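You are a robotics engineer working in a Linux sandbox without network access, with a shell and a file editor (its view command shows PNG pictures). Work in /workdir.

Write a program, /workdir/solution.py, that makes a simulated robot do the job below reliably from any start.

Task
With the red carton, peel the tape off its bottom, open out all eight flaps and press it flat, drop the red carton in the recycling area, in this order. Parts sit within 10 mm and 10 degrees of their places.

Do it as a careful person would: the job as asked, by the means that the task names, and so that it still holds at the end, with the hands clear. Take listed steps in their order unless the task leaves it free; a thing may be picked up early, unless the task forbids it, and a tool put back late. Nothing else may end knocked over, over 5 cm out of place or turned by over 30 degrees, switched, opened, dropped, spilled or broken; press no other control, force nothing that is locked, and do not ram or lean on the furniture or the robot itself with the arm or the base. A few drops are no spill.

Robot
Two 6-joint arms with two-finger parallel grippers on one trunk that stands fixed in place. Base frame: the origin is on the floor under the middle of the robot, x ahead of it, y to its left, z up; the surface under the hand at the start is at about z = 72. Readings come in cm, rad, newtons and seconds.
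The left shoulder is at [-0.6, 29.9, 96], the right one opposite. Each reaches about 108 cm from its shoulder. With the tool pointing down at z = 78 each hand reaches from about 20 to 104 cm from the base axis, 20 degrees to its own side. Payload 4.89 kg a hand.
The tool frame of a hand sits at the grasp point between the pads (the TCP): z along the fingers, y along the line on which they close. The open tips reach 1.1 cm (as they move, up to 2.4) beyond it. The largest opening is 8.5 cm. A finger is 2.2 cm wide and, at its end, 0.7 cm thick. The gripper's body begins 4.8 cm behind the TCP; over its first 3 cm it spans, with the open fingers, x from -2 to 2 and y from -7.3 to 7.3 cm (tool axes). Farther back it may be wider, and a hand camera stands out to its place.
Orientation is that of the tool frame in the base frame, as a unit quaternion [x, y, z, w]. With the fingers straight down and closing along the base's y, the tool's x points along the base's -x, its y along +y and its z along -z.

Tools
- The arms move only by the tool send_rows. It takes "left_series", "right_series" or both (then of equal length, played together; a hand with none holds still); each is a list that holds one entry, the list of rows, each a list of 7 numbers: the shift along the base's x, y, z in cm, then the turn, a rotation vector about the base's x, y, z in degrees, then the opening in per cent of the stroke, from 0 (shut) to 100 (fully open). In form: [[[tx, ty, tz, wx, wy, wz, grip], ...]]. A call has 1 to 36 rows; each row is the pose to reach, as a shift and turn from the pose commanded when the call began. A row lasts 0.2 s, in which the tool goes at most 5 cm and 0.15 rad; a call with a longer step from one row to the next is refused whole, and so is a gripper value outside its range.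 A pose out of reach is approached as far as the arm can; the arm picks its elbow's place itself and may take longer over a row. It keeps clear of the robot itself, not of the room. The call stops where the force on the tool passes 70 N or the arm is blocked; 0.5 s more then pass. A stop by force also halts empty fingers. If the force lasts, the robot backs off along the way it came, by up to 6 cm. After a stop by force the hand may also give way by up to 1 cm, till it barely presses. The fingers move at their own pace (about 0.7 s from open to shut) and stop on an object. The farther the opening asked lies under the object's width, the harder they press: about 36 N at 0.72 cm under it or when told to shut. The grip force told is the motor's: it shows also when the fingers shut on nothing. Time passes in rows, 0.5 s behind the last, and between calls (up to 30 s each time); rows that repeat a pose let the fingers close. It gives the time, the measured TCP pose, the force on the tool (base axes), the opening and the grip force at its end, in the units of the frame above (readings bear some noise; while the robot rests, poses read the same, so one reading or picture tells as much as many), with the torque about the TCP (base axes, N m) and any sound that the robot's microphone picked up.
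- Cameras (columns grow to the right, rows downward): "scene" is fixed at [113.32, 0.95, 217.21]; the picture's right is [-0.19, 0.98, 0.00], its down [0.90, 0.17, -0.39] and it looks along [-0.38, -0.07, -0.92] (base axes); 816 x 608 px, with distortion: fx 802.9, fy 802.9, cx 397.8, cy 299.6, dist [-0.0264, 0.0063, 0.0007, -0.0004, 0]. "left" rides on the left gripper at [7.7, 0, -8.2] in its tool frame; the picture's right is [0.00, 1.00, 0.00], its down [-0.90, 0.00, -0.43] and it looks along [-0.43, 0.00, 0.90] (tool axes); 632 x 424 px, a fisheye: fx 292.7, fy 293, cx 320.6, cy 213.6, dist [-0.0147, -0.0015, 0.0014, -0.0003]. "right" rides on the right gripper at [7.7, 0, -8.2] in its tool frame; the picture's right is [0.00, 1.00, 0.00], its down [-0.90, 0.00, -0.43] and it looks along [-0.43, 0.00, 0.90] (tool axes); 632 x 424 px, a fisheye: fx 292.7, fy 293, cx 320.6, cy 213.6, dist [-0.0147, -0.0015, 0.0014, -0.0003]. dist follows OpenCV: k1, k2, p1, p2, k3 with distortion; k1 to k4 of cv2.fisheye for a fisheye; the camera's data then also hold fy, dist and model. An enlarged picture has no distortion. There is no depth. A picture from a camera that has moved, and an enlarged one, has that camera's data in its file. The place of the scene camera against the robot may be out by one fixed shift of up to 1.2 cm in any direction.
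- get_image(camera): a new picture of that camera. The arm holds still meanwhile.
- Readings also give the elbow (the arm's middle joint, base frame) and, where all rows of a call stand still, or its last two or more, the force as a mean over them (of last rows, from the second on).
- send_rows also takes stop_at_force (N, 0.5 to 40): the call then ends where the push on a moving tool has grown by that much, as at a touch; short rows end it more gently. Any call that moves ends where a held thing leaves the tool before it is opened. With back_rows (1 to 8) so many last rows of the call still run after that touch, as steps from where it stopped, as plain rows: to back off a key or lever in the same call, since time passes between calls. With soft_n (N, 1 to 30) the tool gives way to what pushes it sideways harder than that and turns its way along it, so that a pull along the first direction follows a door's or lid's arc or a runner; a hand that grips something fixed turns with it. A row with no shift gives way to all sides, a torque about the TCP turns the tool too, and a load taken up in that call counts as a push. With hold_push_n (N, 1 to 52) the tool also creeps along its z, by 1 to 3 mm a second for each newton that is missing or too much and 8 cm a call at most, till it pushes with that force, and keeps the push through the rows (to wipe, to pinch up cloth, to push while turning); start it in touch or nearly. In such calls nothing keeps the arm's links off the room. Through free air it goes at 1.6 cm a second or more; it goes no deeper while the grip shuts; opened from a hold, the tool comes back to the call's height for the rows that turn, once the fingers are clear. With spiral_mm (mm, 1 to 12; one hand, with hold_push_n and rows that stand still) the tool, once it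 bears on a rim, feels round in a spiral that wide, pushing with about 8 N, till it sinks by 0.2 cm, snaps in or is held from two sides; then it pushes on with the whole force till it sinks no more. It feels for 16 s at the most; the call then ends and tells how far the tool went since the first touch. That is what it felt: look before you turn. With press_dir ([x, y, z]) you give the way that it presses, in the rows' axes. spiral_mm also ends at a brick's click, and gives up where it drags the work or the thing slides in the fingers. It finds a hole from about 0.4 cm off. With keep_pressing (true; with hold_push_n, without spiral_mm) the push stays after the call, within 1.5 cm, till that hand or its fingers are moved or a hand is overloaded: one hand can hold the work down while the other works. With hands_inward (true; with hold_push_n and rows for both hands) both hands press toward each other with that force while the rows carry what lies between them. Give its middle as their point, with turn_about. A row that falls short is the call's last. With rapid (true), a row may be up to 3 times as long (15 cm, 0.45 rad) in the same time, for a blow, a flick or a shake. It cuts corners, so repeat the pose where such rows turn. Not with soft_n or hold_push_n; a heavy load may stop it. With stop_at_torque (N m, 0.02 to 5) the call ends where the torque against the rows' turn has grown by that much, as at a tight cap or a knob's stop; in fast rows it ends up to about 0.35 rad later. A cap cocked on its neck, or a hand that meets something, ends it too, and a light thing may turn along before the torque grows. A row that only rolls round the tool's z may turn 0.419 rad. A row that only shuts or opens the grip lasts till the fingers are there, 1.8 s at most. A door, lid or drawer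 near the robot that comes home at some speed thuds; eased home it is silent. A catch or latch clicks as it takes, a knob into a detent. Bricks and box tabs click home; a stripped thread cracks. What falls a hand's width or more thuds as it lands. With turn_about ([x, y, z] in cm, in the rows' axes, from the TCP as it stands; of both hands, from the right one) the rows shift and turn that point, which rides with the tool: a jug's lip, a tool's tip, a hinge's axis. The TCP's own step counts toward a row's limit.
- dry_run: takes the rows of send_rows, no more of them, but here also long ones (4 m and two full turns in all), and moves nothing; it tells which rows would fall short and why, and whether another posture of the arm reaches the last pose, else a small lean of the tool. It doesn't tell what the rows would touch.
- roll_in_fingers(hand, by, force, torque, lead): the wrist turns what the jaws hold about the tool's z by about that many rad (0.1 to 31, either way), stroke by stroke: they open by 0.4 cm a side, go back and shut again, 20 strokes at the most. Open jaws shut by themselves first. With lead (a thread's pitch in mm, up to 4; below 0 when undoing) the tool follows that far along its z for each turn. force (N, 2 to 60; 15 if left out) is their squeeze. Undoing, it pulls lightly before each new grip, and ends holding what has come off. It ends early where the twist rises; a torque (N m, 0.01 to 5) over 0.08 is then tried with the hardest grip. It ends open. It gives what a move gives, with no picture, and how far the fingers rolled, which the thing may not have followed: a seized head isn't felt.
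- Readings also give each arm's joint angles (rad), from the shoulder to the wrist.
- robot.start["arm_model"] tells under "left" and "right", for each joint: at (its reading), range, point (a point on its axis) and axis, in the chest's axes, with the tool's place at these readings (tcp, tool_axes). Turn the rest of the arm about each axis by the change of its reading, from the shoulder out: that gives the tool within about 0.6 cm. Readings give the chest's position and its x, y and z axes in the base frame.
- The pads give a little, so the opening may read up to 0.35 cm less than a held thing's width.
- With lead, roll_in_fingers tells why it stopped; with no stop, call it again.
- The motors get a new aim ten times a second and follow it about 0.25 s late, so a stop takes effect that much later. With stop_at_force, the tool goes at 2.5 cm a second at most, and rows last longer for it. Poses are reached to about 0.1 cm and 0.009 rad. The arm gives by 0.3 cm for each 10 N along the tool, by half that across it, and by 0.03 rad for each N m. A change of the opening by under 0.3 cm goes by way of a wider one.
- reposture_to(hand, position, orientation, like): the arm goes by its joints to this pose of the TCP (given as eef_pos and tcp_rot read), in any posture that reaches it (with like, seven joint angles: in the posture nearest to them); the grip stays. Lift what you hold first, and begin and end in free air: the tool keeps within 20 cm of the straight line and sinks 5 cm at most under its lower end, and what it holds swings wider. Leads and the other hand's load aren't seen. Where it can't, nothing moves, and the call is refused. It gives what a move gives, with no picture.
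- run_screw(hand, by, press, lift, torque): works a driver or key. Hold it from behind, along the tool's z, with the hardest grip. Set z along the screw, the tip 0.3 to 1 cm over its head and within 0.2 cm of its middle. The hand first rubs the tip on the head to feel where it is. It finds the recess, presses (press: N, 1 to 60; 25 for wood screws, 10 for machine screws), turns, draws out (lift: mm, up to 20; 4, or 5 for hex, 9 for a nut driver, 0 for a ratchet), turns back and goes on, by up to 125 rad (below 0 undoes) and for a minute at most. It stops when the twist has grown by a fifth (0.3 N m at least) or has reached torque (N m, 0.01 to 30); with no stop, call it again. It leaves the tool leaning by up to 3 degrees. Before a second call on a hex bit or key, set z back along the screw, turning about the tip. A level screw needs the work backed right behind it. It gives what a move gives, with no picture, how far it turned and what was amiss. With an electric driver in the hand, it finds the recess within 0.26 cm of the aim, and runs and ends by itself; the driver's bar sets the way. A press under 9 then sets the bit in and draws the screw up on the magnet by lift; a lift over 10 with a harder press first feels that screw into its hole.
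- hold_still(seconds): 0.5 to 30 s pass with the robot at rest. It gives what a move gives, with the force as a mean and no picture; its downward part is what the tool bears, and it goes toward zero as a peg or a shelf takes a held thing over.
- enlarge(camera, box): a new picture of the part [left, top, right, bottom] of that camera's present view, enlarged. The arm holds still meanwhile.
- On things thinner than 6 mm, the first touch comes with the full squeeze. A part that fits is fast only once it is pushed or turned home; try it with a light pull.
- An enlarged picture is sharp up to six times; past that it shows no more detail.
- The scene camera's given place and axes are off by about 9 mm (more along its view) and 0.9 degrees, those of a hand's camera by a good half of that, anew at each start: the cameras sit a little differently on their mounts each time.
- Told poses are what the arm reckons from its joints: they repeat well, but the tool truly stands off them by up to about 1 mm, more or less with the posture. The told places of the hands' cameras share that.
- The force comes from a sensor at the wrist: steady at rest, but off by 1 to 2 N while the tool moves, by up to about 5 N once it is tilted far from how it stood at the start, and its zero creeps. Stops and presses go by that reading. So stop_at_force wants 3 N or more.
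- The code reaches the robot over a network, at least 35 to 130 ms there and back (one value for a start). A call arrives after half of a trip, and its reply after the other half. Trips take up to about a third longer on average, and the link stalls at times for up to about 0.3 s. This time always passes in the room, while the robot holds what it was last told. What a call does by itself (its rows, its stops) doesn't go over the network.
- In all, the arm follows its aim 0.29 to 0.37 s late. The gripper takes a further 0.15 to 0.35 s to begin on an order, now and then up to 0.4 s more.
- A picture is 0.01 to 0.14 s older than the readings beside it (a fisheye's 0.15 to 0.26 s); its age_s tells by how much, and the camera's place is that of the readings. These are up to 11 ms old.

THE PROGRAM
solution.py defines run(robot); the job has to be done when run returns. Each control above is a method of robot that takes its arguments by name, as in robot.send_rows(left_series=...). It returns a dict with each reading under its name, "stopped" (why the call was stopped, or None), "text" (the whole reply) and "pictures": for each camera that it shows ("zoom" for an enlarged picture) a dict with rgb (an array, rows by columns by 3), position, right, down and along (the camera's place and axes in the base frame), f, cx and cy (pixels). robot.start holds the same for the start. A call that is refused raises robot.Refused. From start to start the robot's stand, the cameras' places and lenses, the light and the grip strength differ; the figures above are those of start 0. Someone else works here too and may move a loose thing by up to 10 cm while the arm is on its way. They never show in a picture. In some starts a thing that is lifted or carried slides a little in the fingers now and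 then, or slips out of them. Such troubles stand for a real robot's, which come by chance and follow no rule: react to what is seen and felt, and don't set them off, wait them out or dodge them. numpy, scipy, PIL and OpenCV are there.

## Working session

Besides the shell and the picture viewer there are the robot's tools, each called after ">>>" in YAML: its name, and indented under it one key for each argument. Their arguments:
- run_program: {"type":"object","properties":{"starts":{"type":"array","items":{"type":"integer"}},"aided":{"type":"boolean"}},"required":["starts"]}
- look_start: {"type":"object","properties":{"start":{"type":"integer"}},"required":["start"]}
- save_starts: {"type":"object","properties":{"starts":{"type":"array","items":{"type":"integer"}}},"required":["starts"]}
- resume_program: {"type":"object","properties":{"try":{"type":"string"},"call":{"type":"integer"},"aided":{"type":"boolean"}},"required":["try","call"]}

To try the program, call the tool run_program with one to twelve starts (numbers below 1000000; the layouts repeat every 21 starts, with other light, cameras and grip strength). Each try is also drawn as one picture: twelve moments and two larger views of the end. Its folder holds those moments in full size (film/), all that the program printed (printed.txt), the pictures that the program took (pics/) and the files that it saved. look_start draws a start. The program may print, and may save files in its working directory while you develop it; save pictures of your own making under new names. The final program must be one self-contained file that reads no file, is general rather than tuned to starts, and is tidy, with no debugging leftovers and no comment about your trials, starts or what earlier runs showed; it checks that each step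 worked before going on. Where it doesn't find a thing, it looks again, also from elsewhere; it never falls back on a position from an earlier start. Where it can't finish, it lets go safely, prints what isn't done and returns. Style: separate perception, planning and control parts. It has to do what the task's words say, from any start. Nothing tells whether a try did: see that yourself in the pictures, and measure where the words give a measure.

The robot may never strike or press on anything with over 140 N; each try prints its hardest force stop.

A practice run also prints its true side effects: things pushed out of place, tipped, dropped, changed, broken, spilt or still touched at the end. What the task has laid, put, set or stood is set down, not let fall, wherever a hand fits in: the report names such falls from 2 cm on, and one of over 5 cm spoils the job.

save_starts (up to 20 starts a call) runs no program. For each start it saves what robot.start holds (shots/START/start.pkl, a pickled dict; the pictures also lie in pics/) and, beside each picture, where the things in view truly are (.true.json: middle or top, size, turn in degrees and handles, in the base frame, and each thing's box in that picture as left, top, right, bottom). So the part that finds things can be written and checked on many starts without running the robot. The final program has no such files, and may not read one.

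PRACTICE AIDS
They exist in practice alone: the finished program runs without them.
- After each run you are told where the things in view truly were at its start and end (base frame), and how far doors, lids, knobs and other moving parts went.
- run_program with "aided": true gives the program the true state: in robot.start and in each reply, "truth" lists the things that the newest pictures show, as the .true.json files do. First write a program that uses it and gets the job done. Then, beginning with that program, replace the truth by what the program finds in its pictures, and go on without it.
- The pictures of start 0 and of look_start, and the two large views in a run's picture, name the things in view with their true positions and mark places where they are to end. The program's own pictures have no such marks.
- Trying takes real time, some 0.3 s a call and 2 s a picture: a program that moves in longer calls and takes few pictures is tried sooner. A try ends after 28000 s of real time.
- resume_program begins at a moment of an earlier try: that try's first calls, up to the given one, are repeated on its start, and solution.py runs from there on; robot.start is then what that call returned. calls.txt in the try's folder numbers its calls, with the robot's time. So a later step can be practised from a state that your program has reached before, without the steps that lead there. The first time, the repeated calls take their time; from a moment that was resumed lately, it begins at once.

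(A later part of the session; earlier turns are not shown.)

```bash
    return approach, entry, sweep + [clear, behind_flap(carton, (32, 6, -13), 30, 45)]


def end_flap_stroke(carton, name):
    """Entry and sweep for an end flap: one open finger goes in between the two and draws it out."""
    sign = 1 if name == "bottom back" else -1
    axes = aimed(carton.heading - 90 + sign * 35, 36)
    finger = vec(0, -sign * HALF_STROKE, OPEN_TIP)

    def at(inward, v, w):
        return with_point(finger, carton.at(LENGTH / 2 + sign * (LENGTH / 2 - inward), v, w), axes, OPEN)

    def behind(angle):
        s, c = sin_cos(angle)
        return at(7.4 * s + 0.6 * c, np.interp(angle, (40, 90), (-2.5, -4)), 0.5 - 7.4 * c + 0.6 * s)

    start = np.clip(carton.flaps[name], 90, 122)
    depth = 2.8 - FLAP * sin_cos(start)[1]
    entry = [at(18.2, 0, -9), at(16.2, -3, -4), at(12, -4, depth), at(8.2, -4, depth - 0.2)]
    sweep = [behind(angle) for angle in np.linspace(start + 5, -35, 17)]
    return entry, sweep + [behind(10), at(13.2, 0, -10)]


# ---- folding, pressing and carrying

def folding(start):
    """The fingertips drag the upper wall over toward the back wall, till it falls."""
    def arc(carton):
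        return [shifted(start, carton.axes @ (WIDTH * vec(s, c - 1, 0)))
                for s, c in map(sin_cos, np.linspace(0, 40, 15)[1:])]
    return arc


def on_flat(carton, u, w, height):
    point = carton.at(u, height - TOP_FACE, w)
    return with_point(vec(0, 0, SHUT_TIP), point, aimed(carton.heading - 90), SHUT)


def smoothing(carton):
    """From over the front wall out along its top flap, which springs up when the carton falls."""
    way = [on_flat(carton, 12, 12, 16), on_flat(carton, 12, 16, 7)]
    return way + [on_flat(carton, 12, 16 + 6.5 * c, 2 + 6.5 * s) for s, c in map(sin_cos, (70, 55, 40, 25))]


def pressing_spots(carton, table):
    """(u, w) on the top flaps, the walls and the bottom flaps, where the table bears them."""
    spots = ((12, 22.5), (23, 22), (26, 8.8), (8, 8.8), (12, -5), (24, -5))
    return [(u, w) for u, w in spots if table.bears(carton.at(u, 0, w))]


def sliding(carton, hand):
    """Both open fingertips on the carton's upper face, where they can shift and turn it."""
    height = FLAT_THICKNESS if carton.shear else 2 * TOP_FACE
    if hand == "right":
        point, heading = carton.middle, carton.heading - 90
    else:
        point, heading = carton.middle + 5 * carton.axes[:, 0], carton.heading - 180
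    return with_point(vec(0, 0, OPEN_TIP), point + UP * height, aimed(heading), OPEN)


def edge_grip(carton, pitch=0.0):
    """The left fingers over and under the flat carton's back edge."""
    axes = aimed(carton.heading - 180, pitch)
    return Tool(carton.at(FLAT_LENGTH - 1.8, 0.7 - TOP_FACE, HEIGHT / 2), turn(axes[:, 2], -90) @ axes, 60.0)


# Joint angles of the left arm: wrist turned over for a level hand, and as usual.
LEVEL_POSTURE = (15, 10, 0, 120, 0, -60, -90)
USUAL_POSTURE = (0, 10, 0, 80, 90, 90, 0)
EOF
python3 - <<'EOF'
s=open('/workdir/dev/src/c_planning.py').read()
a=s.index("def folding(start):"); b=s.index("def on_flat")
s=s[:a]+'''def folding(carton, start):
    """The fingertips drag the upper wall over toward the back wall, till it falls."""
    return [shifted(start, carton.axes @ (WIDTH * vec(s, c - 1, 0)))
            for s, c in map(sin_cos, np.linspace(0, 40, 15)[1:])]


'''+s[b:]
open('/workdir/dev/src/c_planning.py','w').write(s)
EOF
cat > src/d_control.py <<'EOF'


# =============================================================== control

class Setback(Exception):
    """A step did not go as planned."""


def require(condition, trouble):
    if not condition:
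        raise Setback(trouble)


def rotation_between(start, end):
    return Rotation.from_matrix(end @ start.T).as_rotvec()


def interpolate(start, waypoints, step, swing):
    """Rows through the waypoints, no farther apart than a step (cm) and a swing (degrees)."""
    rows = []
    for end in waypoints:
        shift, spin = end.position - start.position, rotation_between(start.axes, end.axes)
        count = int(max(np.linalg.norm(shift) / step, np.degrees(np.linalg.norm(spin)) / swing) + 0.999)
        for k in np.linspace(0, 1, max(count, 1) + 1)[1:]:
            axes = Rotation.from_rotvec(spin * k).as_matrix() @ start.axes
            rows.append(Tool(start.position + shift * k, axes, end.grip))
        start = end
    return rows


class Hands:
    """Moves the hands through tool poses given in the base frame, and reads their senses."""

    MAX_ROWS = 36

    def __init__(self, robot):
        self.robot, self.reading = robot, robot.start
        self.aim, self.strength = {}, {}
        for hand in ARM_BASES:
            self.aim[hand] = Tool(None, None, OPEN * min(self.width(hand) / (2 * HALF_STROKE), 1))
            self.resync(hand)

    def position(self, hand):
        return vec(*self.reading[hand + "_eef_pos"])

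    def force(self, hand):
        return vec(*self.reading[hand + "_contact_force"])

    def width(self, hand):
        return self.reading[hand + "_gripper_width"]

    def squeeze(self, hand):
        return self.reading[hand + "_grip_force"]

    def photo(self, camera):
        reply = self.robot.get_image(camera=camera)
        return Photo(reply["pictures"][camera], self.reading)

    def resync(self, hand):
        """Take the measured pose for the commanded one."""
        axes = Rotation.from_quat(self.reading[hand + "_tcp_rot"]).as_matrix()
        self.aim[hand] = Tool(self.position(hand), axes, self.aim[hand].grip)

    def send(self, rows, **options):
        """Play rows for one hand or both; returns why they were cut short, or None."""
        count = max(map(len, rows.values()))
        rows = {hand: way + way[-1:] * (count - len(way)) for hand, way in rows.items()}
        for first in range(0, count, self.MAX_ROWS):
            part = {hand: way[first:first + self.MAX_ROWS] for hand, way in rows.items()}
            series = {hand + "_series": [[self.as_row(hand, tool) for tool in way]]
                      for hand, way in part.items()}
            self.reading = self.robot.send_rows(**series, **options)
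            self.aim.update({hand: way[-1] for hand, way in part.items()})
            stop = self.reading["stopped"] or ("out of reach" if "short by" in self.reading["text"] else None)
            if stop or "hold_push_n" in options:
                for hand in rows:
                    self.resync(hand)
            if stop:
                return stop
        return None

    def as_row(self, hand, tool):
        spin = np.degrees(rotation_between(self.aim[hand].axes, tool.axes))
        return [float(value) for value in (*(tool.position - self.aim[hand].position), *spin, tool.grip)]

    def attempt(self, hand, waypoints, step=4.0, swing=7.5, **options):
        return self.send({hand: interpolate(self.aim[hand], waypoints, step, swing)}, **options)

    def move(self, hand, waypoints, step=4.0, swing=7.5, **options):
        stop = self.attempt(hand, waypoints, step, swing, **options)
        require(not stop, f"the {hand} hand was stopped: {stop}")

    def travel(self, **goals):
        """Through free air: up to a safe height, across, and down to each hand's goal."""
        rows = {}
        for hand, goal in goals.items():
            start = self.aim[hand]
            ends = [shifted(tool, UP * max(SAFE_Z - tool.position[2], 0)) for tool in (start, goal)]
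            rows[hand] = interpolate(start, ends + [goal], 4.0, 7.5)
        stop = self.send(rows)
        require(not stop, f"a hand was stopped on its way: {stop}")

    def set_grip(self, hand, grip):
        self.move(hand, [self.aim[hand]._replace(grip=grip)])
        if grip == SHUT:
            self.strength[hand] = max(self.strength.get(hand, 0), self.squeeze(hand))

    def clamp(self, hand, tool):
        """Shut at this pose, again if the first squeeze comes out weak; returns the width held."""
        self.move(hand, [tool._replace(grip=SHUT)] * 6)
        for _ in range(3):
            if self.squeeze(hand) > max(0.7 * self.strength.get(hand, 0), 9):
                break
            self.set_grip(hand, 10 + self.width(hand) / (2 * HALF_STROKE) * OPEN)
            self.set_grip(hand, SHUT)
        return self.width(hand)

    def feel(self, hand, goal, force, step):
        """Go toward the goal till the hand meets something; returns whether it did."""
        stop = self.attempt(hand, [goal], step, stop_at_force=force)
        require(not stop or "force" in stop, f"the {hand} hand was stopped: {stop}")
        return bool(stop)

    def push(self, hand, force, rows=6, **options):
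        """Creep along the fingers till they push with this force."""
        self.move(hand, [self.aim[hand]] * rows, hold_push_n=force, **options)

    def land(self, hand, contact, force, rows=6, **options):
        """Come down gently on a surface expected at the contact pose, and push on it."""
        self.move(hand, [shifted(contact, 4 * UP)])
        self.feel(hand, shifted(contact, 0.3 * UP), 8, 0.5)
        self.push(hand, force, rows, **options)
        return self.position(hand)[2] - contact.position[2]

    def lift_off(self, hand, height=4.0):
        self.move(hand, [shifted(self.aim[hand], UP * height)] * 2)
        self.resync(hand)

    def reposture(self, hand, tool, joints):
        self.reading = self.robot.reposture_to(
            hand=hand, position=tool.position.tolist(), like=np.radians(joints).tolist(),
            orientation=Rotation.from_matrix(tool.axes).as_quat().tolist())
        self.resync(hand)
        require(not self.reading["stopped"], f"the {hand} arm was stopped: {self.reading['stopped']}")
EOF
cat > src/e_job.py <<'EOF'


# =================================================================== job

UPRIGHT = Carton(0, 0, 0)
GOOD_FIT = 0.78


def near(carton, goal, distance, angle):
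    return (np.hypot(carton.x - goal.x, carton.y - goal.y) <= distance
            and abs(wrap(carton.heading - goal.heading)) <= angle)


class Job:
    """The steps of the task, each with its own checks and second tries."""

    def __init__(self, robot):
        self.hands = Hands(robot)
        self.table = self.carton = None

    # ---- looking

    def see(self, cameras, shapes, flaps):
        """The carton in pictures from where the cameras now are; None if they don't show it well."""
        photos = [self.hands.photo(camera) for camera in cameras]
        carton, fit = track_carton(photos, self.carton, flaps) if self.carton else (None, 0.0)
        if fit < GOOD_FIT and shapes:
            carton, fit = search_carton(photos, shapes, flaps)
        return carton if fit >= GOOD_FIT else None

    def locate(self, shapes, flaps=TOP_FLAPS):
        """Look at the carton from above with both hands, from elsewhere if need be."""
        target = self.carton.middle if self.carton else None
        for attempt in range(3):
            if target is None or attempt:
                spot = red_spot([self.hands.photo(camera) for camera in ("right", "left", "scene")], 8.0)
                target = self.table.nook + vec(10, -10, 0) if spot is None else spot
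            target = vec(target[0], target[1], TABLE_Z + 8)
            self.hands.travel(**{hand: overview(self.table, hand, target, attempt) for hand in ARM_BASES})
            carton = self.see(("left", "right"), shapes, flaps)
            if carton:
                self.carton = carton
                return carton
        raise Setback("the red carton was not found")

    def still_there(self, cameras, tolerance=1.2):
        """A last look before touching the carton."""
        carton = self.see(cameras, (), ())
        return carton is not None and near(carton, self.carton, tolerance, 3 * tolerance)

    def survey(self):
        for attempt in range(3):
            self.hands.travel(left=table_view(attempt), right=Tool(vec(50, -35, 115), aimed(0), SHUT))
            self.table = find_table(self.hands.photo("left"))
            if self.table:
                return self.hands.set_grip("right", SHUT)
        raise Setback("the table with the recycling area was not found")

    # ---- laying the carton on its side

    def lay_down(self):
        goal = work_place(self.table)
        for _ in range(7):
            carton = self.locate((UPRIGHT, goal))
            if not carton.lying:
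                self.tip_over(goal)
            elif not near(carton, goal, 2.5, 5):
                self.slide("right", goal)
            elif self.hold_down():
                return
        raise Setback("the carton could not be laid on its side")

    def tip_over(self, goal):
        hands, carton = self.hands, self.carton
        straddle = flap_straddle(carton)
        hands.travel(right=shifted(straddle, -10 * straddle.axes[:, 2]))
        if not self.still_there(("left", "right")):
            return
        blocked = hands.feel("right", straddle, 8, 0.5)
        if not blocked and self.still_there(("left",)):
            closing = flap_closing(carton)
            hands.move("right", closing)
            if 0.1 < hands.clamp("right", closing[-1]) < 0.8:
                if not any(hands.attempt("right", way, 3.0) for way in laying_down(carton, goal)):
                    self.carton = replace(goal, flaps={**carton.flaps, "top left": -15.0})
        hands.set_grip("right", OPEN)
        hands.lift_off("right", 8)

    def slide(self, hand, goal):
        """Shift and turn the lying or flat carton under two fingertips."""
        hands, carton = self.hands, self.carton
        start, end = sliding(carton, hand), sliding(replace(goal, shear=carton.shear), hand)
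        hands.travel(**{hand: shifted(start, 12 * UP)})
        if not self.still_there(("left", "right")):
            return
        if abs(hands.land(hand, start, 12)) < 1.5:
            end = shifted(end, UP * (hands.position(hand)[2] - end.position[2]))
            hands.attempt(hand, [end], 1.0, 2.0, hold_push_n=12)
            self.carton = replace(carton, x=goal.x, y=goal.y, heading=goal.heading)
        hands.lift_off(hand)

    def hold_down(self):
        """Pin the lying carton to the table with the left hand."""
        hands, contact = self.hands, holding(self.carton)
        hands.travel(left=shifted(contact, 10 * UP), right=overview(self.table, "right", self.carton.middle, 2))
        if not self.still_there(("left", "right")):
            return False
        if abs(hands.land("left", contact, 48, 10, keep_pressing=True)) < 1.0:
            return True
        hands.lift_off("left")
        return False

    # ---- the tape

    def square_up(self):
        """Feel for the bottom and the back wall, to know the corner by the tab to a millimetre."""
        hands = self.hands
        for face in ("bottom", "back"):
            contact, normal = probing(self.carton, face)
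            outside = shifted(contact, 5 * normal + 4 * UP)
            if face == "bottom":
                hands.travel(right=outside)
            else:
                corner = self.carton.axes @ vec(5, 2, -5)
                hands.move("right", [shifted(hands.aim["right"], corner), outside])
            hands.move("right", [shifted(contact, 2 * normal)])
            require(hands.feel("right", shifted(contact, -2 * normal), 4, 0.12), f"the carton's {face} was not felt")
            self.carton = self.carton.moved(normal * np.dot(hands.position("right") - contact.position, normal))
            hands.move("right", [shifted(hands.aim["right"], 3 * normal)])

    def pinch_tab(self):
        hands = self.hands
        for _ in range(3):
            self.square_up()
            slide, closing, pinch = tab_scoop(self.carton)
            hands.move("right", tab_approach(self.carton))
            unloaded = hands.force("right")
            hands.move("right", slide[:1], 1.0)
            hands.move("right", slide[1:] + closing, 0.4)
            if hands.clamp("right", pinch) > 0.015:
                return unloaded
            hands.move("right", closing[::-1] + slide[::-1] + tab_approach(self.carton)[::-1], 1.0)
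        raise Setback("the tape's loose end could not be pinched")

    def pull_tape(self, waypoints, step):
        for _ in range(4):
            stop = self.hands.attempt("right", waypoints, step)
            require(self.hands.width("right") > 0.015, "the tape slipped from the fingers")
            if not stop:
                return
            waypoints = waypoints[-1:]
        raise Setback(f"the pull on the tape was stopped: {stop}")

    def peel_tape(self):
        unloaded, carton = self.pinch_tab(), self.carton

        def pull():
            return ((unloaded - self.hands.force("right")) @ carton.axes)[[0, 2]]

        self.pull_tape([round_the_corner(carton, 0, TAB_ROOT + 0.1)], 1.0)
        radius = TAB_ROOT + 0.1
        for angle in range(10, 191, 10):
            self.pull_tape([round_the_corner(carton, angle, radius)] * 2, 0.5)
            # Keep the tape just taut, whatever its true length to the corner.
            wanted = np.clip(0.35 * pull() @ sin_cos(angle + 90), 2, 6)
            radius += np.clip((wanted - pull() @ sin_cos(angle)) / 35, -0.2, 0.2)
        for peeled in range(5, 36, 5):
            self.pull_tape([off_the_bottom(carton, peeled)], 0.8)
            if peeled > LENGTH + 2 and np.linalg.norm(pull()) < 5:
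                return
        raise Setback("the tape did not come off")

    def put_tape_aside(self):
        hands, spot = self.hands, tape_spot(self.table)
        tool = hands.aim["right"]
        over = tool._replace(position=vec(spot[0], spot[1], tool.position[2]))
        hands.attempt("right", [over, over._replace(position=spot + 3.8 * UP)])
        hands.feel("right", over._replace(position=spot + 2.2 * UP), 3, 0.2)
        hands.set_grip("right", 45)
        hands.lift_off("right", 12)

    # ---- the flaps

    def check_flaps(self):
        """Look through the carton and take note of how its bottom flaps stand."""
        for attempt in range(2):
            self.hands.move("right", [mouth_view(self.carton, attempt)])
            carton = self.see(("right",), (), BOTTOM_FLAPS)
            if carton:
                self.carton = replace(self.carton, flaps=carton.flaps)
                return
        raise Setback("the carton's flaps could not be made out")

    def open_flaps(self):
        hands = self.hands
        hands.travel(right=mouth_view(self.carton))
        for name in ("bottom left", "bottom right", "bottom front", "bottom back"):
            for bias in (0.0, 0.35, -0.35, 0.7):
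                if name in ("bottom left", "bottom right"):
                    approach, entry, sweep = side_flap_stroke(self.carton, name, bias)
                    hands.move("right", approach)
                    hands.move("right", entry, 0.4)
                else:
                    entry, sweep = end_flap_stroke(self.carton, name)
                    hands.move("right", entry, 2.0)
                hands.move("right", sweep, 2.5)
                self.check_flaps()
                if self.carton.flaps[name] < 40:
                    break
            else:
                raise Setback(f"the {name} flap did not open")

    # ---- flattening

    def fold_flat(self):
        hands, carton = self.hands, self.carton
        hands.travel(right=overview(self.table, "right", carton.middle, 2))
        hands.push("left", 12)
        hands.attempt("left", folding(carton, hands.aim["left"]), stop_at_force=15)
        hands.lift_off("left", 8)
        self.carton = replace(flat_place(carton.at(FLAT_LENGTH - 3, 0, HEIGHT / 2), carton.heading),
                              flaps={**dict.fromkeys(SHUT_CARTON, 0.0), "top front": -45.0})
        require(self.locate((self.carton,), ("top front",)).shear, "the carton did not fold")

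    def press_flat(self):
        hands, carton = self.hands, self.carton
        way = smoothing(carton)
        hands.travel(right=way[0])
        hands.move("right", way[1:])
        for u, w in pressing_spots(carton, self.table):
            contact = on_flat(carton, u, w, FLAT_THICKNESS)
            require(hands.land("right", contact, 25) < 0.8, "the carton does not lie flat")
            hands.lift_off("right")
        self.carton = carton.bent({"top front": 0.0})

    # ---- putting it away

    def bring(self, hand, goal, distance, angle):
        """Slide the flat carton till it lies at the goal."""
        for _ in range(4):
            if near(self.locate((goal,), ()), goal, distance, angle):
                return
            self.slide(hand, goal)
        raise Setback("the flat carton could not be slid into place")

    def carry(self):
        hands, carton, goal = self.hands, self.carton, set_down_place(self.table)
        grip = edge_grip(carton)
        back = -5.5 * grip.axes[:, 2]
        above = shifted(edge_grip(carton, 45), vec(0, 3, 35))
        hands.travel(left=Tool(above.position + vec(0, 2, 4), aimed(0), SHUT))
        hands.set_grip("left", SHUT)
        hands.reposture("left", above, LEVEL_POSTURE)
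        hands.move("left", [shifted(grip, back + 14 * UP), shifted(grip, back)], swing=5)
        hands.move("left", [grip], 1.0)
        hands.move("left", [grip._replace(grip=45), grip._replace(grip=30)])
        if 0.4 < hands.clamp("left", grip) < 1.2:
            start, end = grip._replace(grip=SHUT), edge_grip(goal)._replace(grip=SHUT)
            if not (hands.attempt("left", [shifted(start, 6 * UP)], 1.0)
                    or hands.attempt("left", [shifted(end, 6 * UP)], 1.5, 3.0)
                    or hands.attempt("left", [shifted(end, 0.1 * UP)], 0.7)):
                self.carton = goal
        hands.set_grip("left", 60)
        away = shifted(hands.aim["left"], -5.5 * hands.aim["left"].axes[:, 2])
        above = Tool(away.position + vec(0, -3, 33), edge_grip(self.carton, 45).axes, 60)
        hands.move("left", [away], 1.0)
        hands.move("left", [shifted(away, 14 * UP), above], swing=5)
        hands.reposture("left", Tool(vec(48, away.position[1] - 3, SAFE_Z), aimed(0), 60), USUAL_POSTURE)

    def put_away(self):
        self.bring("right", pick_up_place(self.table), 2.0, 5)
        self.carry()
        self.bring("left", final_place(self.table), 1.5, 4)


def run(robot):
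    job = Job(robot)
    steps = (job.survey, job.lay_down, job.peel_tape, job.put_tape_aside, job.open_flaps,
             job.fold_flat, job.press_flat, job.put_away)
    for step in steps:
        try:
            step()
        except (Setback, robot.Refused) as trouble:
            print("Not done:", step.__name__, trouble)
            return
EOF
cat > build.sh <<'EOF'
#!/bin/bash
# usage: build.sh [extra dev files]
cd /workdir/dev; cat src/a_geometry.py src/b_perception.py src/c_planning.py src/d_control.py src/e_job.py "$@" > ../solution.py
EOF
chmod +x build.sh; ./build.sh
cat > fk.py <<'EOF'
import fake,sys,numpy as np
from fake import Fake
ns={'__name__':'sol'}; import types; m=types.ModuleType('sol'); sys.modules['sol']=m; ns=m.__dict__
exec(''.join(open('/workdir/dev/src/'+f).read() for f in('a_geometry.py','b_perception.py','c_planning.py','d_control.py','e_job.py')),ns)
g=m; vec=g.vec
def go(st,d=(0,0,0),verbose=False):
    f=Fake(st,verbose); off=f.off; f.start['stopped']=None
    J,H=g.Job,g.Hands
    def see(s,cams,shapes,flaps):
        if s.carton is None: return g.Carton(72.23+off[0]+d[0],-20.35+off[1]+d[1],2.8+d[2]).bent({'top left':27})
        return s.carton.bent({k:0 for k in g.BOTTOM_FLAPS if flaps==g.BOTTOM_FLAPS})
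    J.see=see; H.photo=lambda s,c:None; g.find_table=lambda p:g.Table(vec(60.5,38,72)+off); g.red_spot=lambda p,h:vec(72+d[0],-20+d[1],80)+off
    H.clamp=lambda s,h,t:(s.move(h,[t._replace(grip=0)]),0.5)[1]; H.width=lambda s,h:8.54 if not hasattr(s,'aim') or len(s.aim)<2 else 0.3
    def feel(s,h,goal,force,step):
        if force==4: goal=goal._replace(position=(goal.position+s.aim[h].position)/2)
        s.attempt(h,[goal],step); return force==4
    H.feel=feel
    o=f.send_rows
    def sr(**k):
        import traceback,io,contextlib
        b=io.StringIO()
        with contextlib.redirect_stdout(b): r=o(**k)
        if b.getvalue(): print('/'.join('%s:%d'%(x.name,x.lineno) for x in traceback.extract_stack() if x.filename=='<string>' and x.name not in('send','attempt','move','run'))[-42:].ljust(42),b.getvalue().strip())
        return r
    f.send_rows=sr; g.run(f); print('time',round(f.t),'calls',f.n)
if __name__=='__main__':
    for st in sys.argv[1:]: print('START',st); go(int(st))
EOF
python3 fk.py 0 1 2 2>&1 | cut -c1-220
```

```text
START 0
survey:909/travel:812                      !! call 1 l q[ 6 27 60 87 90 76] err0.000 dq0.09 s1.00 r q[-8 -9 97 88 90 -8] err0.000 dq0.06 s1.00 pole=-4(w1)
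survey:912/set_grip:816                    !! call 2 r q[-8 -9 97 88 90 -8] err0.000 dq0.00 s1.00 pole=-4(w1)
lay_down:920/locate:895/travel:812         !! call 3 l q[ 11  -8 102 118  67 -40] err0.000 dq0.12 s0.92 r q[ -2   3  86  98  83 -37] err0.000 dq0.09 s0.99 pole=-4(w1)
open_flaps:1063/check_flaps:1043           !! call 64 r q[-35   8 148 164  43 -78] err0.048 dq0.22 s0.68 rself=4(upper/w3)
open_flaps:1063/check_flaps:1043           !! call 68 r q[-35   8 148 164  43 -78] err0.048 dq0.22 s0.68 rself=4(upper/w3)
open_flaps:1061                            !! call 69 r q[ -8  49 126 227  74 -12] err0.000 dq0.35 s0.69 rtab=3(cam) rself=4(fore/w3) rplate=5(w1)
open_flaps:1062                            !! call 70 r q[-22  42 148 239  63 -22] err0.000 dq0.06 s0.87 rtab=3(cam) rself=4(fore/w3)
open_flaps:1061                            !! call 72 r q[-12  35 127 156  36 -97] err0.000 dq0.17 s0.59 rtab=3(cam)
open_flaps:1062                            !! call 73 r q[ -30   20  132  125   41 -125] err0.000 dq0.11 s0.59 rtab=3(cam)
     call 116 reposture [  19.   17.   81.  -41.  -70. -111.] err0.000
put_away:1128/carry:1122                   !! call 125 l q[  34   52  128   90 -124  -90] err0.000 dq0.02 s0.82 lself=6(fore/w3) lplate=-0(w3)
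put_away:1128/carry:1123                   !! call 126 l q[  32   13   88  -38 -112  -66] err0.000 dq0.25 s0.82 lself=6(fore/w3) lplate=-0(w3)
     call 127 reposture [24.  4. 92. 96. 90. 24.] err0.000
away:1129/bring:1097/locate:895/travel:812 !! call 135 l q[ 13  -7 102 126  92   3] err0.000 dq0.52 s1.00 r q[ -9  -6  96 110  58 -56] err0.000 dq0.11 s0.85 pole=2(w1)
time 288 calls 135
START 1
open_flaps:1061                            !! call 69 r q[  6  49 128 231  85  -3] err0.000 dq0.37 s0.77 rtab=3(cam) rself=4(fore/w3) rplate=4(w2)
open_flaps:1062                            !! call 70 r q[ -4  44 151 248  77  -9] err0.000 dq0.05 s0.93 rtab=3(cam) rself=4(fore/w3) rplate=5(w2)
open_flaps:1061                            !! call 72 r q[  0  38 132 180  37 -77] err0.000 dq0.18 s0.59 rtab=3(cam)
open_flaps:1062                            !! call 73 r q[ -20   18  143  145   38 -109] err0.000 dq0.16 s0.59 rtab=3(cam) rself=6(fore/w3)
     call 116 reposture [   7.    4.   97.  -42.  -62. -122.] err0.000
put_away:1128/carry:1116                   !! call 122 l q[  16   42  143   94 -106  -90] err0.000 dq0.07 s0.75 lplate=0(w3)
put_away:1128/carry:1117                   !! call 123 l q[  16   54  139  103 -106  -90] err0.000 dq0.03 s0.96 lplate=0(w3)
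put_away:1128/carry:1119/set_grip:816      !! call 124 l q[  16   54  139  103 -106  -90] err0.000 dq0.00 s0.96 lplate=0(w3)
put_away:1128/carry:1122                   !! call 125 l q[  21   57  145  112 -111  -90] err0.000 dq0.02 s0.94 lplate=-4(w3)
put_away:1128/carry:1123                   !! call 126 l q[  21   -3  105  -34 -105  -75] err0.000 dq0.31 s0.93 lplate=-4(w3)
     call 127 reposture [ 12.  -4. 100.  96.  90.  12.] err0.000
time 289 calls 135
START 2
survey:909/travel:812                      !! call 1 l q[ 6 27 60 87 90 76] err0.000 dq0.09 s1.00 r q[-8 -9 97 88 90 -8] err0.000 dq0.06 s1.00 pole=-4(w1)
survey:912/set_grip:816                    !! call 2 r q[-8 -9 97 88 90 -8] err0.000 dq0.00 s1.00 pole=-4(w1)
lay_down:920/locate:895/travel:812         !! call 3 l q[ 10  -2  96 118  67 -42] err0.000 dq0.12 s0.92 r q[ -2   9  78  97  83 -37] err0.000 dq0.09 s0.99 pole=-4(w1)
lay_down:925/hold_down:961/travel:812      !! call 14 l q[  31   54   26   79   90 -102] err0.108 dq0.39 s0.92 r q[-10  -6  85  88  79 -50] err0.000 dq0.07 s0.98
open_flaps:1061                            !! call 69 r q[ -7  50 118 220  75 -11] err0.000 dq0.31 s0.71 rtab=3(cam) rself=4(fore/w3)
open_flaps:1062                            !! call 70 r q[-19  41 140 231  65 -19] err0.000 dq0.06 s0.89 rtab=3(cam) rself=4(fore/w3)
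open_flaps:1061                            !! call 72 r q[-11  38 119 153  36 -95] err0.000 dq0.18 s0.59 rtab=3(cam)
open_flaps:1062                            !! call 73 r q[ -27   25  124  125   40 -120] err0.000 dq0.10 s0.59 rtab=3(cam)
     call 116 reposture [  17.   23.   73.  -44.  -69. -113.] err0.000
     call 127 reposture [24.  4. 92. 96. 90. 24.] err0.000
away:1129/bring:1097/locate:895/travel:812 !! call 135 l q[-137  -74   50  -49   73  175] err3.219 dq2.82 s0.81 r q[ -8   1  90 111  58 -55] err0.000 dq0.11 s0.85 pole=3(fore) ltab=-4(w1) lself=-7(upper/w3)
time 288 calls 135
```

```bash
cd /workdir; ls dev dev/src; wc -l dev/src/*; cat dev/build.sh; cat dev/src/a_geometry.py dev/src/b_perception.py
```

```text
dev:
L.py
P.py
base.py
base2.py
build.sh
cam.py
e1.py
e2.py
e3.py
e4.py
e5.py
e6.py
e7.py
fake.py
fk.py
grip3d.py
kin.py
last.sh
lib0.py
mont.py
pr.sh
src
srch.py
srch2.py
srch3.py
srch4.py
srch5.py
srch6.py
srch7.py
t.py
x.py

dev/src:
a_geometry.py
b_perception.py
c_planning.py
d_control.py
e_job.py
  159 dev/src/a_geometry.py
  250 dev/src/b_perception.py
  303 dev/src/c_planning.py
  144 dev/src/d_control.py
  285 dev/src/e_job.py
 1141 total
#!/bin/bash
# usage: build.sh [extra dev files]
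cd /workdir/dev; cat src/a_geometry.py src/b_perception.py src/c_planning.py src/d_control.py src/e_job.py "$@" > ../solution.py
"""Untape, open, flatten and put away the red carton.

Lengths are in cm and angles in degrees. The file has five parts: geometry,
perception, planning, control, and the job that ties them together.
"""
from collections import namedtuple
from dataclasses import dataclass, field, replace

import cv2
import numpy as np
from scipy.spatial.transform import Rotation

# ============================================================== geometry

TABLE_Z = 72.0
UP = np.array([0.0, 0.0, 1.0])


def vec(*values):
    return np.array(values, float)


def unit(v):
    return np.asarray(v, float) / np.linalg.norm(v)


def sin_cos(angle):
    return vec(np.sin(np.radians(angle)), np.cos(np.radians(angle)))


def level(heading):
    """The level unit vector with this heading."""
    s, c = sin_cos(heading)
    return vec(c, s, 0)


def heading_of(v):
    return float(np.degrees(np.arctan2(v[1], v[0])))


def wrap(angle):
    return (angle + 180) % 360 - 180


def turn(axis, angle):
    return Rotation.from_rotvec(unit(axis) * np.radians(angle)).as_matrix()


def frame(z, x):
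    """Axes (as columns) with the given z, and x as near as can be to the given one."""
    z = unit(z)
    x = unit(x - np.dot(x, z) * z)
    return np.column_stack([x, np.cross(z, x), z])


# The carton's own axes: u runs from its front wall to its back wall, v from its
# right wall to its left wall and w from its bottom to its top.
LENGTH, WIDTH, HEIGHT = 26.5, 19.0, 17.6
BOARD = 0.3
SIDE = WIDTH / 2 + BOARD / 2
FLAP = 9.5
FLAT_SHEAR = 88.5
FLAT_LENGTH = LENGTH + WIDTH

WALLS = ("front", "right", "back", "left")
TOP_FLAPS = tuple("top " + wall for wall in WALLS)
BOTTOM_FLAPS = tuple("bottom " + wall for wall in WALLS)
# A flap is shut at 90, in line with its wall at 0 and bent outward below 0.
SHUT_CARTON = {**dict.fromkeys(TOP_FLAPS, 0.0), **dict.fromkeys(BOTTOM_FLAPS, 90.0)}


@dataclass(frozen=True)
class Carton:
    """The carton on the table: upright, or lying on its right wall.

    x, y is the middle of its footprint and heading is that of its u axis.
    """
    x: float
    y: float
    heading: float
    lying: bool = False
    shear: float = 0.0
    flaps: dict = field(default_factory=lambda: dict(SHUT_CARTON))
    floor: float = TABLE_Z

    @property
    def middle(self):
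        return vec(self.x, self.y, self.floor)

    @property
    def axes(self):
        u = level(self.heading)
        if self.lying:
            return np.column_stack([u, UP, np.cross(u, UP)])
        return np.column_stack([u, np.cross(UP, u), UP])

    @property
    def origin(self):
        if not self.lying:
            return self.middle - self.axes @ vec(LENGTH / 2, 0, 0)
        length = LENGTH + WIDTH * sin_cos(self.shear)[0]
        return self.middle - self.axes @ vec(length / 2, -SIDE - BOARD / 2, HEIGHT / 2)

    def at(self, u, v, w):
        return self.origin + self.axes @ vec(u, v, w)

    def local(self, point):
        return (point - self.origin) @ self.axes

    def moved(self, shift=(0, 0), spin=0.0):
        return replace(self, x=self.x + shift[0], y=self.y + shift[1], heading=self.heading + spin)

    def bent(self, flaps):
        return replace(self, flaps={**self.flaps, **flaps})

    def wall_lines(self):
        """Each wall's two ends in the u, v plane, in anticlockwise order."""
        right_front, right_back = vec(0, -SIDE), vec(LENGTH, -SIDE)
        across = 2 * SIDE * sin_cos(self.shear)
        corners = (right_front + across, right_front, right_back, right_back + across)
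        return {wall: (corners[i], corners[(i + 1) % 4]) for i, wall in enumerate(WALLS)}

    def patch(self, name, along=(0.0, 1.0), out=(0.0, 1.0)):
        """A rectangle of a wall or flap, given in fractions of it, in the carton's axes.

        Its corners run anticlockwise when it is seen from its printed side.
        """
        end, _, wall = name.rpartition(" ")
        first, last = (vec(*point, 0) for point in self.wall_lines()[wall])
        if end:
            s, c = sin_cos(self.flaps[name])
            sign = 1 if end == "top" else -1
            reach = FLAP * (s * np.cross(UP, unit(last - first)) + sign * c * UP)
            base = UP * (HEIGHT / 2 + sign * (HEIGHT / 2 - BOARD))
        else:
            sign, reach, base = 1, UP * (HEIGHT - 2 * BOARD), UP * BOARD
        corners = [(along[0], out[0]), (along[1], out[0]), (along[1], out[1]), (along[0], out[1])]
        return np.array([first + a * (last - first) + base + b * reach for a, b in corners[::sign]])


@dataclass(frozen=True)
class Table:
    """The grey table, known by its near left corner, and the bench in front of its right part."""
    corner: np.ndarray

    @property
    def nook(self):
        """Where the bench's end meets the table; to the left of it the floor is open."""
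        return self.corner + vec(-0.5, -45, 0)

    @property
    def recycling_area(self):
        """The middle of the table's free end, under the sign."""
        return self.corner + vec(28, -26, 0)

    def bears(self, point, margin=2.0):
        on_table = point[0] > self.corner[0] + margin and point[1] < self.corner[1] - margin
        on_bench = point[0] > self.nook[0] - 20 + margin and point[1] < self.nook[1] - margin
        return on_table or on_bench


# ============================================================ perception

# The red print, as rectangles of the panels: name, along, out.
RED_PRINT = (
    ("left", (0.0, 1.0), (0.15, 0.46)),
    ("right", (0.0, 1.0), (0.15, 0.46)),
    ("top left", (0.0, 1.0), (0.06, 0.74)),
    ("front", (0.02, 0.33), (0.06, 0.98)),
    ("front", (0.67, 0.98), (0.06, 0.98)),
    ("back", (0.02, 0.98), (0.06, 0.98)),
)
# Colours are judged by their warmth, log(red / blue), and redness, log(red / green),
# both counted from those of the grey table top.
CARD_WARMTH = 0.50
PRINT_REDNESS = 0.62
TABLE_WARMTH = 0.13
WORK_ZONE = (vec(30, -60), vec(115, 55))


def project(picture, points):
    """Pixels of points in the base frame; points out of view land outside the picture."""
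    offset = points - picture["position"]
    x, y, z = (offset @ picture[axis] for axis in ("right", "down", "along"))
    k = picture["dist"]
    if picture["model"] == "fisheye":
        r = np.hypot(x, y) + 1e-9
        t = np.arctan2(r, z)
        scale = t * (1 + k[0] * t**2 + k[1] * t**4 + k[2] * t**6 + k[3] * t**8) / r
        a, b, seen = x * scale, y * scale, t < 1.0
    else:
        a, b = x / np.maximum(z, 1e-3), y / np.maximum(z, 1e-3)
        r = a * a + b * b
        scale, seen = 1 + k[0] * r + k[1] * r**2 + k[4] * r**3, r < 1.0
        a, b = (a * scale + 2 * k[2] * a * b + k[3] * (r + 2 * a * a),
                b * scale + k[2] * (r + 2 * b * b) + 2 * k[3] * a * b)
    pixels = np.stack([picture["f"] * a + picture["cx"], picture["fy"] * b + picture["cy"]], -1)
    return np.where(seen[..., None], pixels, -10).astype(np.float32)


def arm_spheres(reading, hand):
    """Spheres (centre, radius) that cover an arm, to keep it out of the pictures."""
    tcp = vec(*reading[hand + "_eef_pos"])
    x, y, z = Rotation.from_quat(reading[hand + "_tcp_rot"]).as_matrix().T
    half = reading[hand + "_gripper_width"] / 2
    tip = 2.4 - 1.3 * half / 4.25
    wrist, elbow = tcp - 26 * z, vec(*reading[hand + "_elbow"])
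    links = [(tcp - 10 * z, tcp - 20 * z, 5.0), (wrist, wrist, 8.0), (wrist - 6 * z, elbow, 12.0)]
    for side in (y, -y):
        knuckle = tcp + (tip - 4.8) * z + (half + 1.7) * side
        links += [(tcp + (tip - 0.6) * z + (half + 0.4) * side, knuckle - side, 1.5),
                  (knuckle, tcp - 8 * z + 5.5 * side, 2.1),
                  (knuckle - side, tcp - 7 * z + side, 2.2)]
    return [(a + t * (b - a), radius) for a, b, radius in links for t in np.linspace(0, 1, 9)]


class Photo:
    """A picture, read as colour measures along any lines of sight."""

    def __init__(self, picture, reading):
        self.picture = {key: np.array(value) if isinstance(value, list) else value
                        for key, value in picture.items()}
        self.position = self.picture["position"]
        self.spheres = arm_spheres(reading, "left") + arm_spheres(reading, "right")
        self.spheres = [(c - self.position, r) for c, r in self.spheres]
        self.image = cv2.GaussianBlur(picture["rgb"].astype(np.float32), (0, 0), 0.8)
        self.grey = np.zeros(2)
        warmth, redness, seen = self.sample(plane_grid((62, 108), (-45, 35), 1.0))
        table = seen & (warmth <= np.percentile(warmth[seen], 50)) if seen.any() else seen
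        if table.any():
            self.grey = vec(np.median(warmth[table]), np.median(redness[table]))

    def sample(self, points):
        """Warmth, redness and whether the view is clear, toward a grid of points."""
        pixels = project(self.picture, points)
        rgb = cv2.remap(self.image, pixels, None, cv2.INTER_LINEAR, borderValue=(-1e4,) * 3)
        seen = rgb.max(axis=-1) > 8
        rays = (points - self.position).astype(np.float32)
        rays /= np.linalg.norm(rays, axis=-1, keepdims=True)
        for centre, radius in self.spheres:
            if centre @ centre > 1.5 * radius**2:
                seen &= rays @ centre.astype(np.float32) < np.sqrt(centre @ centre - radius**2)
        red, green, blue = np.moveaxis(np.log(np.maximum(rgb, 0) + 1), -1, 0)
        return red - blue - self.grey[0], red - green - self.grey[1], seen


def plane_grid(xs, ys, step, z=TABLE_Z):
    x, y = np.meshgrid(np.arange(*xs, step), np.arange(*ys, step), indexing="ij")
    return np.stack([x, y, np.full(x.shape, z)], -1)


class View:
    """The part of a photo around a target, redrawn as by a pinhole camera aimed at it."""

    def __init__(self, photo, target, size=360, radius=42.0):
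        self.position = photo.position
        self.axes = frame(target - self.position, photo.picture["right"])
        self.size = size
        self.focal = size / 2 / min(radius / np.linalg.norm(target - self.position), 1.3)
        a, b = np.meshgrid(*[(np.arange(size) - size / 2) / self.focal] * 2)
        rays = np.stack([a, b, np.ones_like(a)], -1) @ self.axes.T
        warmth, redness, seen = photo.sample(self.position + rays)
        self.card = (np.clip((warmth - CARD_WARMTH) / 0.08, -1, 1) * seen).astype(np.float32)
        self.red = (np.clip((redness - PRINT_REDNESS) / 0.2 + 0.5, 0, 1) * seen).astype(np.float32)

    def draw(self, quads):
        """The mask that these quadrilaterals of the base frame cover."""
        local = (quads - self.position) @ self.axes
        pixels = local[..., :2] / np.maximum(local[..., 2:], 2.0) * self.focal + self.size / 2
        mask = np.zeros((self.size, self.size), np.uint8)
        for quad in np.round(pixels * 16).astype(np.int32):
            cv2.fillConvexPoly(mask, quad, 1, shift=4)
        return mask

    def masks(self, panels, prints):
        normals = np.cross(prints[:, 1] - prints[:, 0], prints[:, 3] - prints[:, 0])
        facing = np.sum(normals * (self.position - prints[:, 0]), axis=1) > 0
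        return self.draw(panels), self.draw(prints[facing])


def masked_sum(values, mask):
    return cv2.mean(values, mask)[0] * cv2.countNonZero(mask)


def outline(carton):
    """The carton's twelve panels and its red print, in its own axes."""
    panels = [carton.patch(name) for name in WALLS + TOP_FLAPS + BOTTOM_FLAPS]
    return np.array(panels), np.array([carton.patch(*zone) for zone in RED_PRINT])


def placed(carton, shape):
    return [quads @ carton.axes.T + carton.origin for quads in shape]


def match(views, carton, shape=None):
    """How much card the carton's outline covers, and how much red its print."""
    quads = placed(carton, shape or outline(carton))
    total = 0.0
    for view in views:
        card, red = view.masks(*quads)
        total += masked_sum(view.card, card) + 2 * masked_sum(view.red, red)
    return total


def agreement(views, carton):
    """From 0 to 1: how well the carton explains the card and the red in and near its outline."""
    quads = placed(carton, outline(carton))
    hit, missed, red_hit, red_near = np.zeros(4)
    for view in views:
        card, red = view.masks(*quads)
        near = cv2.dilate(card, np.ones((view.size // 14,) * 2, np.uint8))
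        hit += masked_sum(np.maximum(view.card, 0), card)
        missed += masked_sum(np.maximum(-view.card, 0), card)
        missed += masked_sum(np.maximum(view.card, 0), near - card)
        red_hit += masked_sum(view.red, red)
        red_near += masked_sum(view.red, near)
    return hit / (hit + missed + 1) * min(1.0, red_hit / (0.65 * red_near + 30))


def fit_place(views, carton, steps):
    """Shift and turn the carton, in ever finer steps, till it matches best."""
    shape = outline(carton)
    best = match(views, carton, shape)
    for step in steps:
        for _ in range(12):
            start = best
            for move in np.vstack([np.diag([1, 1, 3]), -np.diag([1, 1, 3])]) * step:
                trial = carton.moved(move[:2], move[2])
                score = match(views, trial, shape)
                if score > best:
                    carton, best = trial, score
            if best == start:
                break
    return carton


def fit_flaps(views, carton, names, changes):
    """Bend each named flap by whichever of these angles matches best, the least if in doubt."""
    for name in names:
        angles = carton.flaps[name] + vec(*changes)
        trials = [carton.bent({name: angle}) for angle in angles if -100 <= angle <= 125]
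        carton = max(trials, key=lambda trial: match(views, trial)
                     - 0.3 * abs(trial.flaps[name] - carton.flaps[name]))
    return carton


def fit_carton(views, carton, flaps):
    """Refine a guess of the carton's place and of the named flaps."""
    for steps, spread in (((3, 1.5), 90), ((1.5, 0.7), 30), ((0.6, 0.3), 12)):
        carton = fit_place(views, carton, steps)
        carton = fit_flaps(views, carton, flaps, np.linspace(-spread, spread, 9))
    return fit_place(views, carton, (0.3, 0.12))


def red_spot(photos, height):
    """The middle of the red that shows in the work zone, taken to be at this height."""
    grid = plane_grid(*zip(*WORK_ZONE), 0.5, TABLE_Z + height)
    for photo in photos:
        _, redness, seen = photo.sample(grid)
        red = seen & (redness > PRINT_REDNESS + 0.15)
        crowd = cv2.blur(red.astype(np.float32), (60, 60))
        peak = grid[np.unravel_index(crowd.argmax(), crowd.shape)]
        red &= np.linalg.norm(grid - peak, axis=-1) < 28
        if red.sum() > 60:
            return grid[red].mean(axis=0)
    return None


def search_carton(photos, shapes, flaps):
    """Find the carton anywhere in the work zone, in one of the given shapes."""
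    found = []
    for shape in shapes:
        spot = red_spot(photos, 1.0 if shape.shear else 14.0)
        if spot is None:
            continue
        rough = [View(photo, spot, size=110, radius=50.0) for photo in photos]
        guesses = [fit_place(rough, replace(shape, x=spot[0], y=spot[1], heading=heading), (4, 2))
                   for heading in range(0, 360, 30)]
        guesses.sort(key=lambda guess: -match(rough, guess))
        best = max((fit_carton(rough, guess, flaps) for guess in guesses[:3]),
                   key=lambda guess: match(rough, guess))
        found.append(track_carton(photos, best, flaps))
    return max(found, key=lambda pair: pair[1], default=(None, 0.0))


def track_carton(photos, guess, flaps):
    """The carton near where it is expected, and how well the pictures agree with it."""
    target = guess.middle + UP * (0.0 if guess.shear else 10.0)
    views = [View(photo, target) for photo in photos]
    carton = fit_carton(views, guess, flaps)
    return replace(carton, heading=carton.heading % 360), agreement(views, carton)


def find_table(photo):
    """The table, from its near and its left edge against the floor; None if they don't show."""
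    step, inward, along = 0.25, 16, 140
    grid = plane_grid((40, 115), (-15, 65), step)
    warmth, _, seen = photo.sample(grid)
    grey = np.clip((TABLE_WARMTH - warmth) / 0.06, -1, 1) * (seen & (warmth < CARD_WARMTH))
    # Two strips inside the corner should be grey, and the two beside them should not.
    near, left = np.zeros((2, along + inward, along + inward), np.float32)
    near[:inward, :along], near[inward:2 * inward, :along] = -1, 1
    left[inward:, along:], left[inward:, along - inward:along] = -1, 1
    scores = [cv2.matchTemplate(grey.astype(np.float32), strips, cv2.TM_CCORR) / np.abs(strips).sum()
              for strips in (near, left)]
    best = np.unravel_index(np.argmax(sum(scores)), scores[0].shape)
    if min(score[best] for score in scores) < 0.35:
        return None
    return Table(grid[best[0] + inward, best[1] + along] - vec(step, step, 0) / 2)
```

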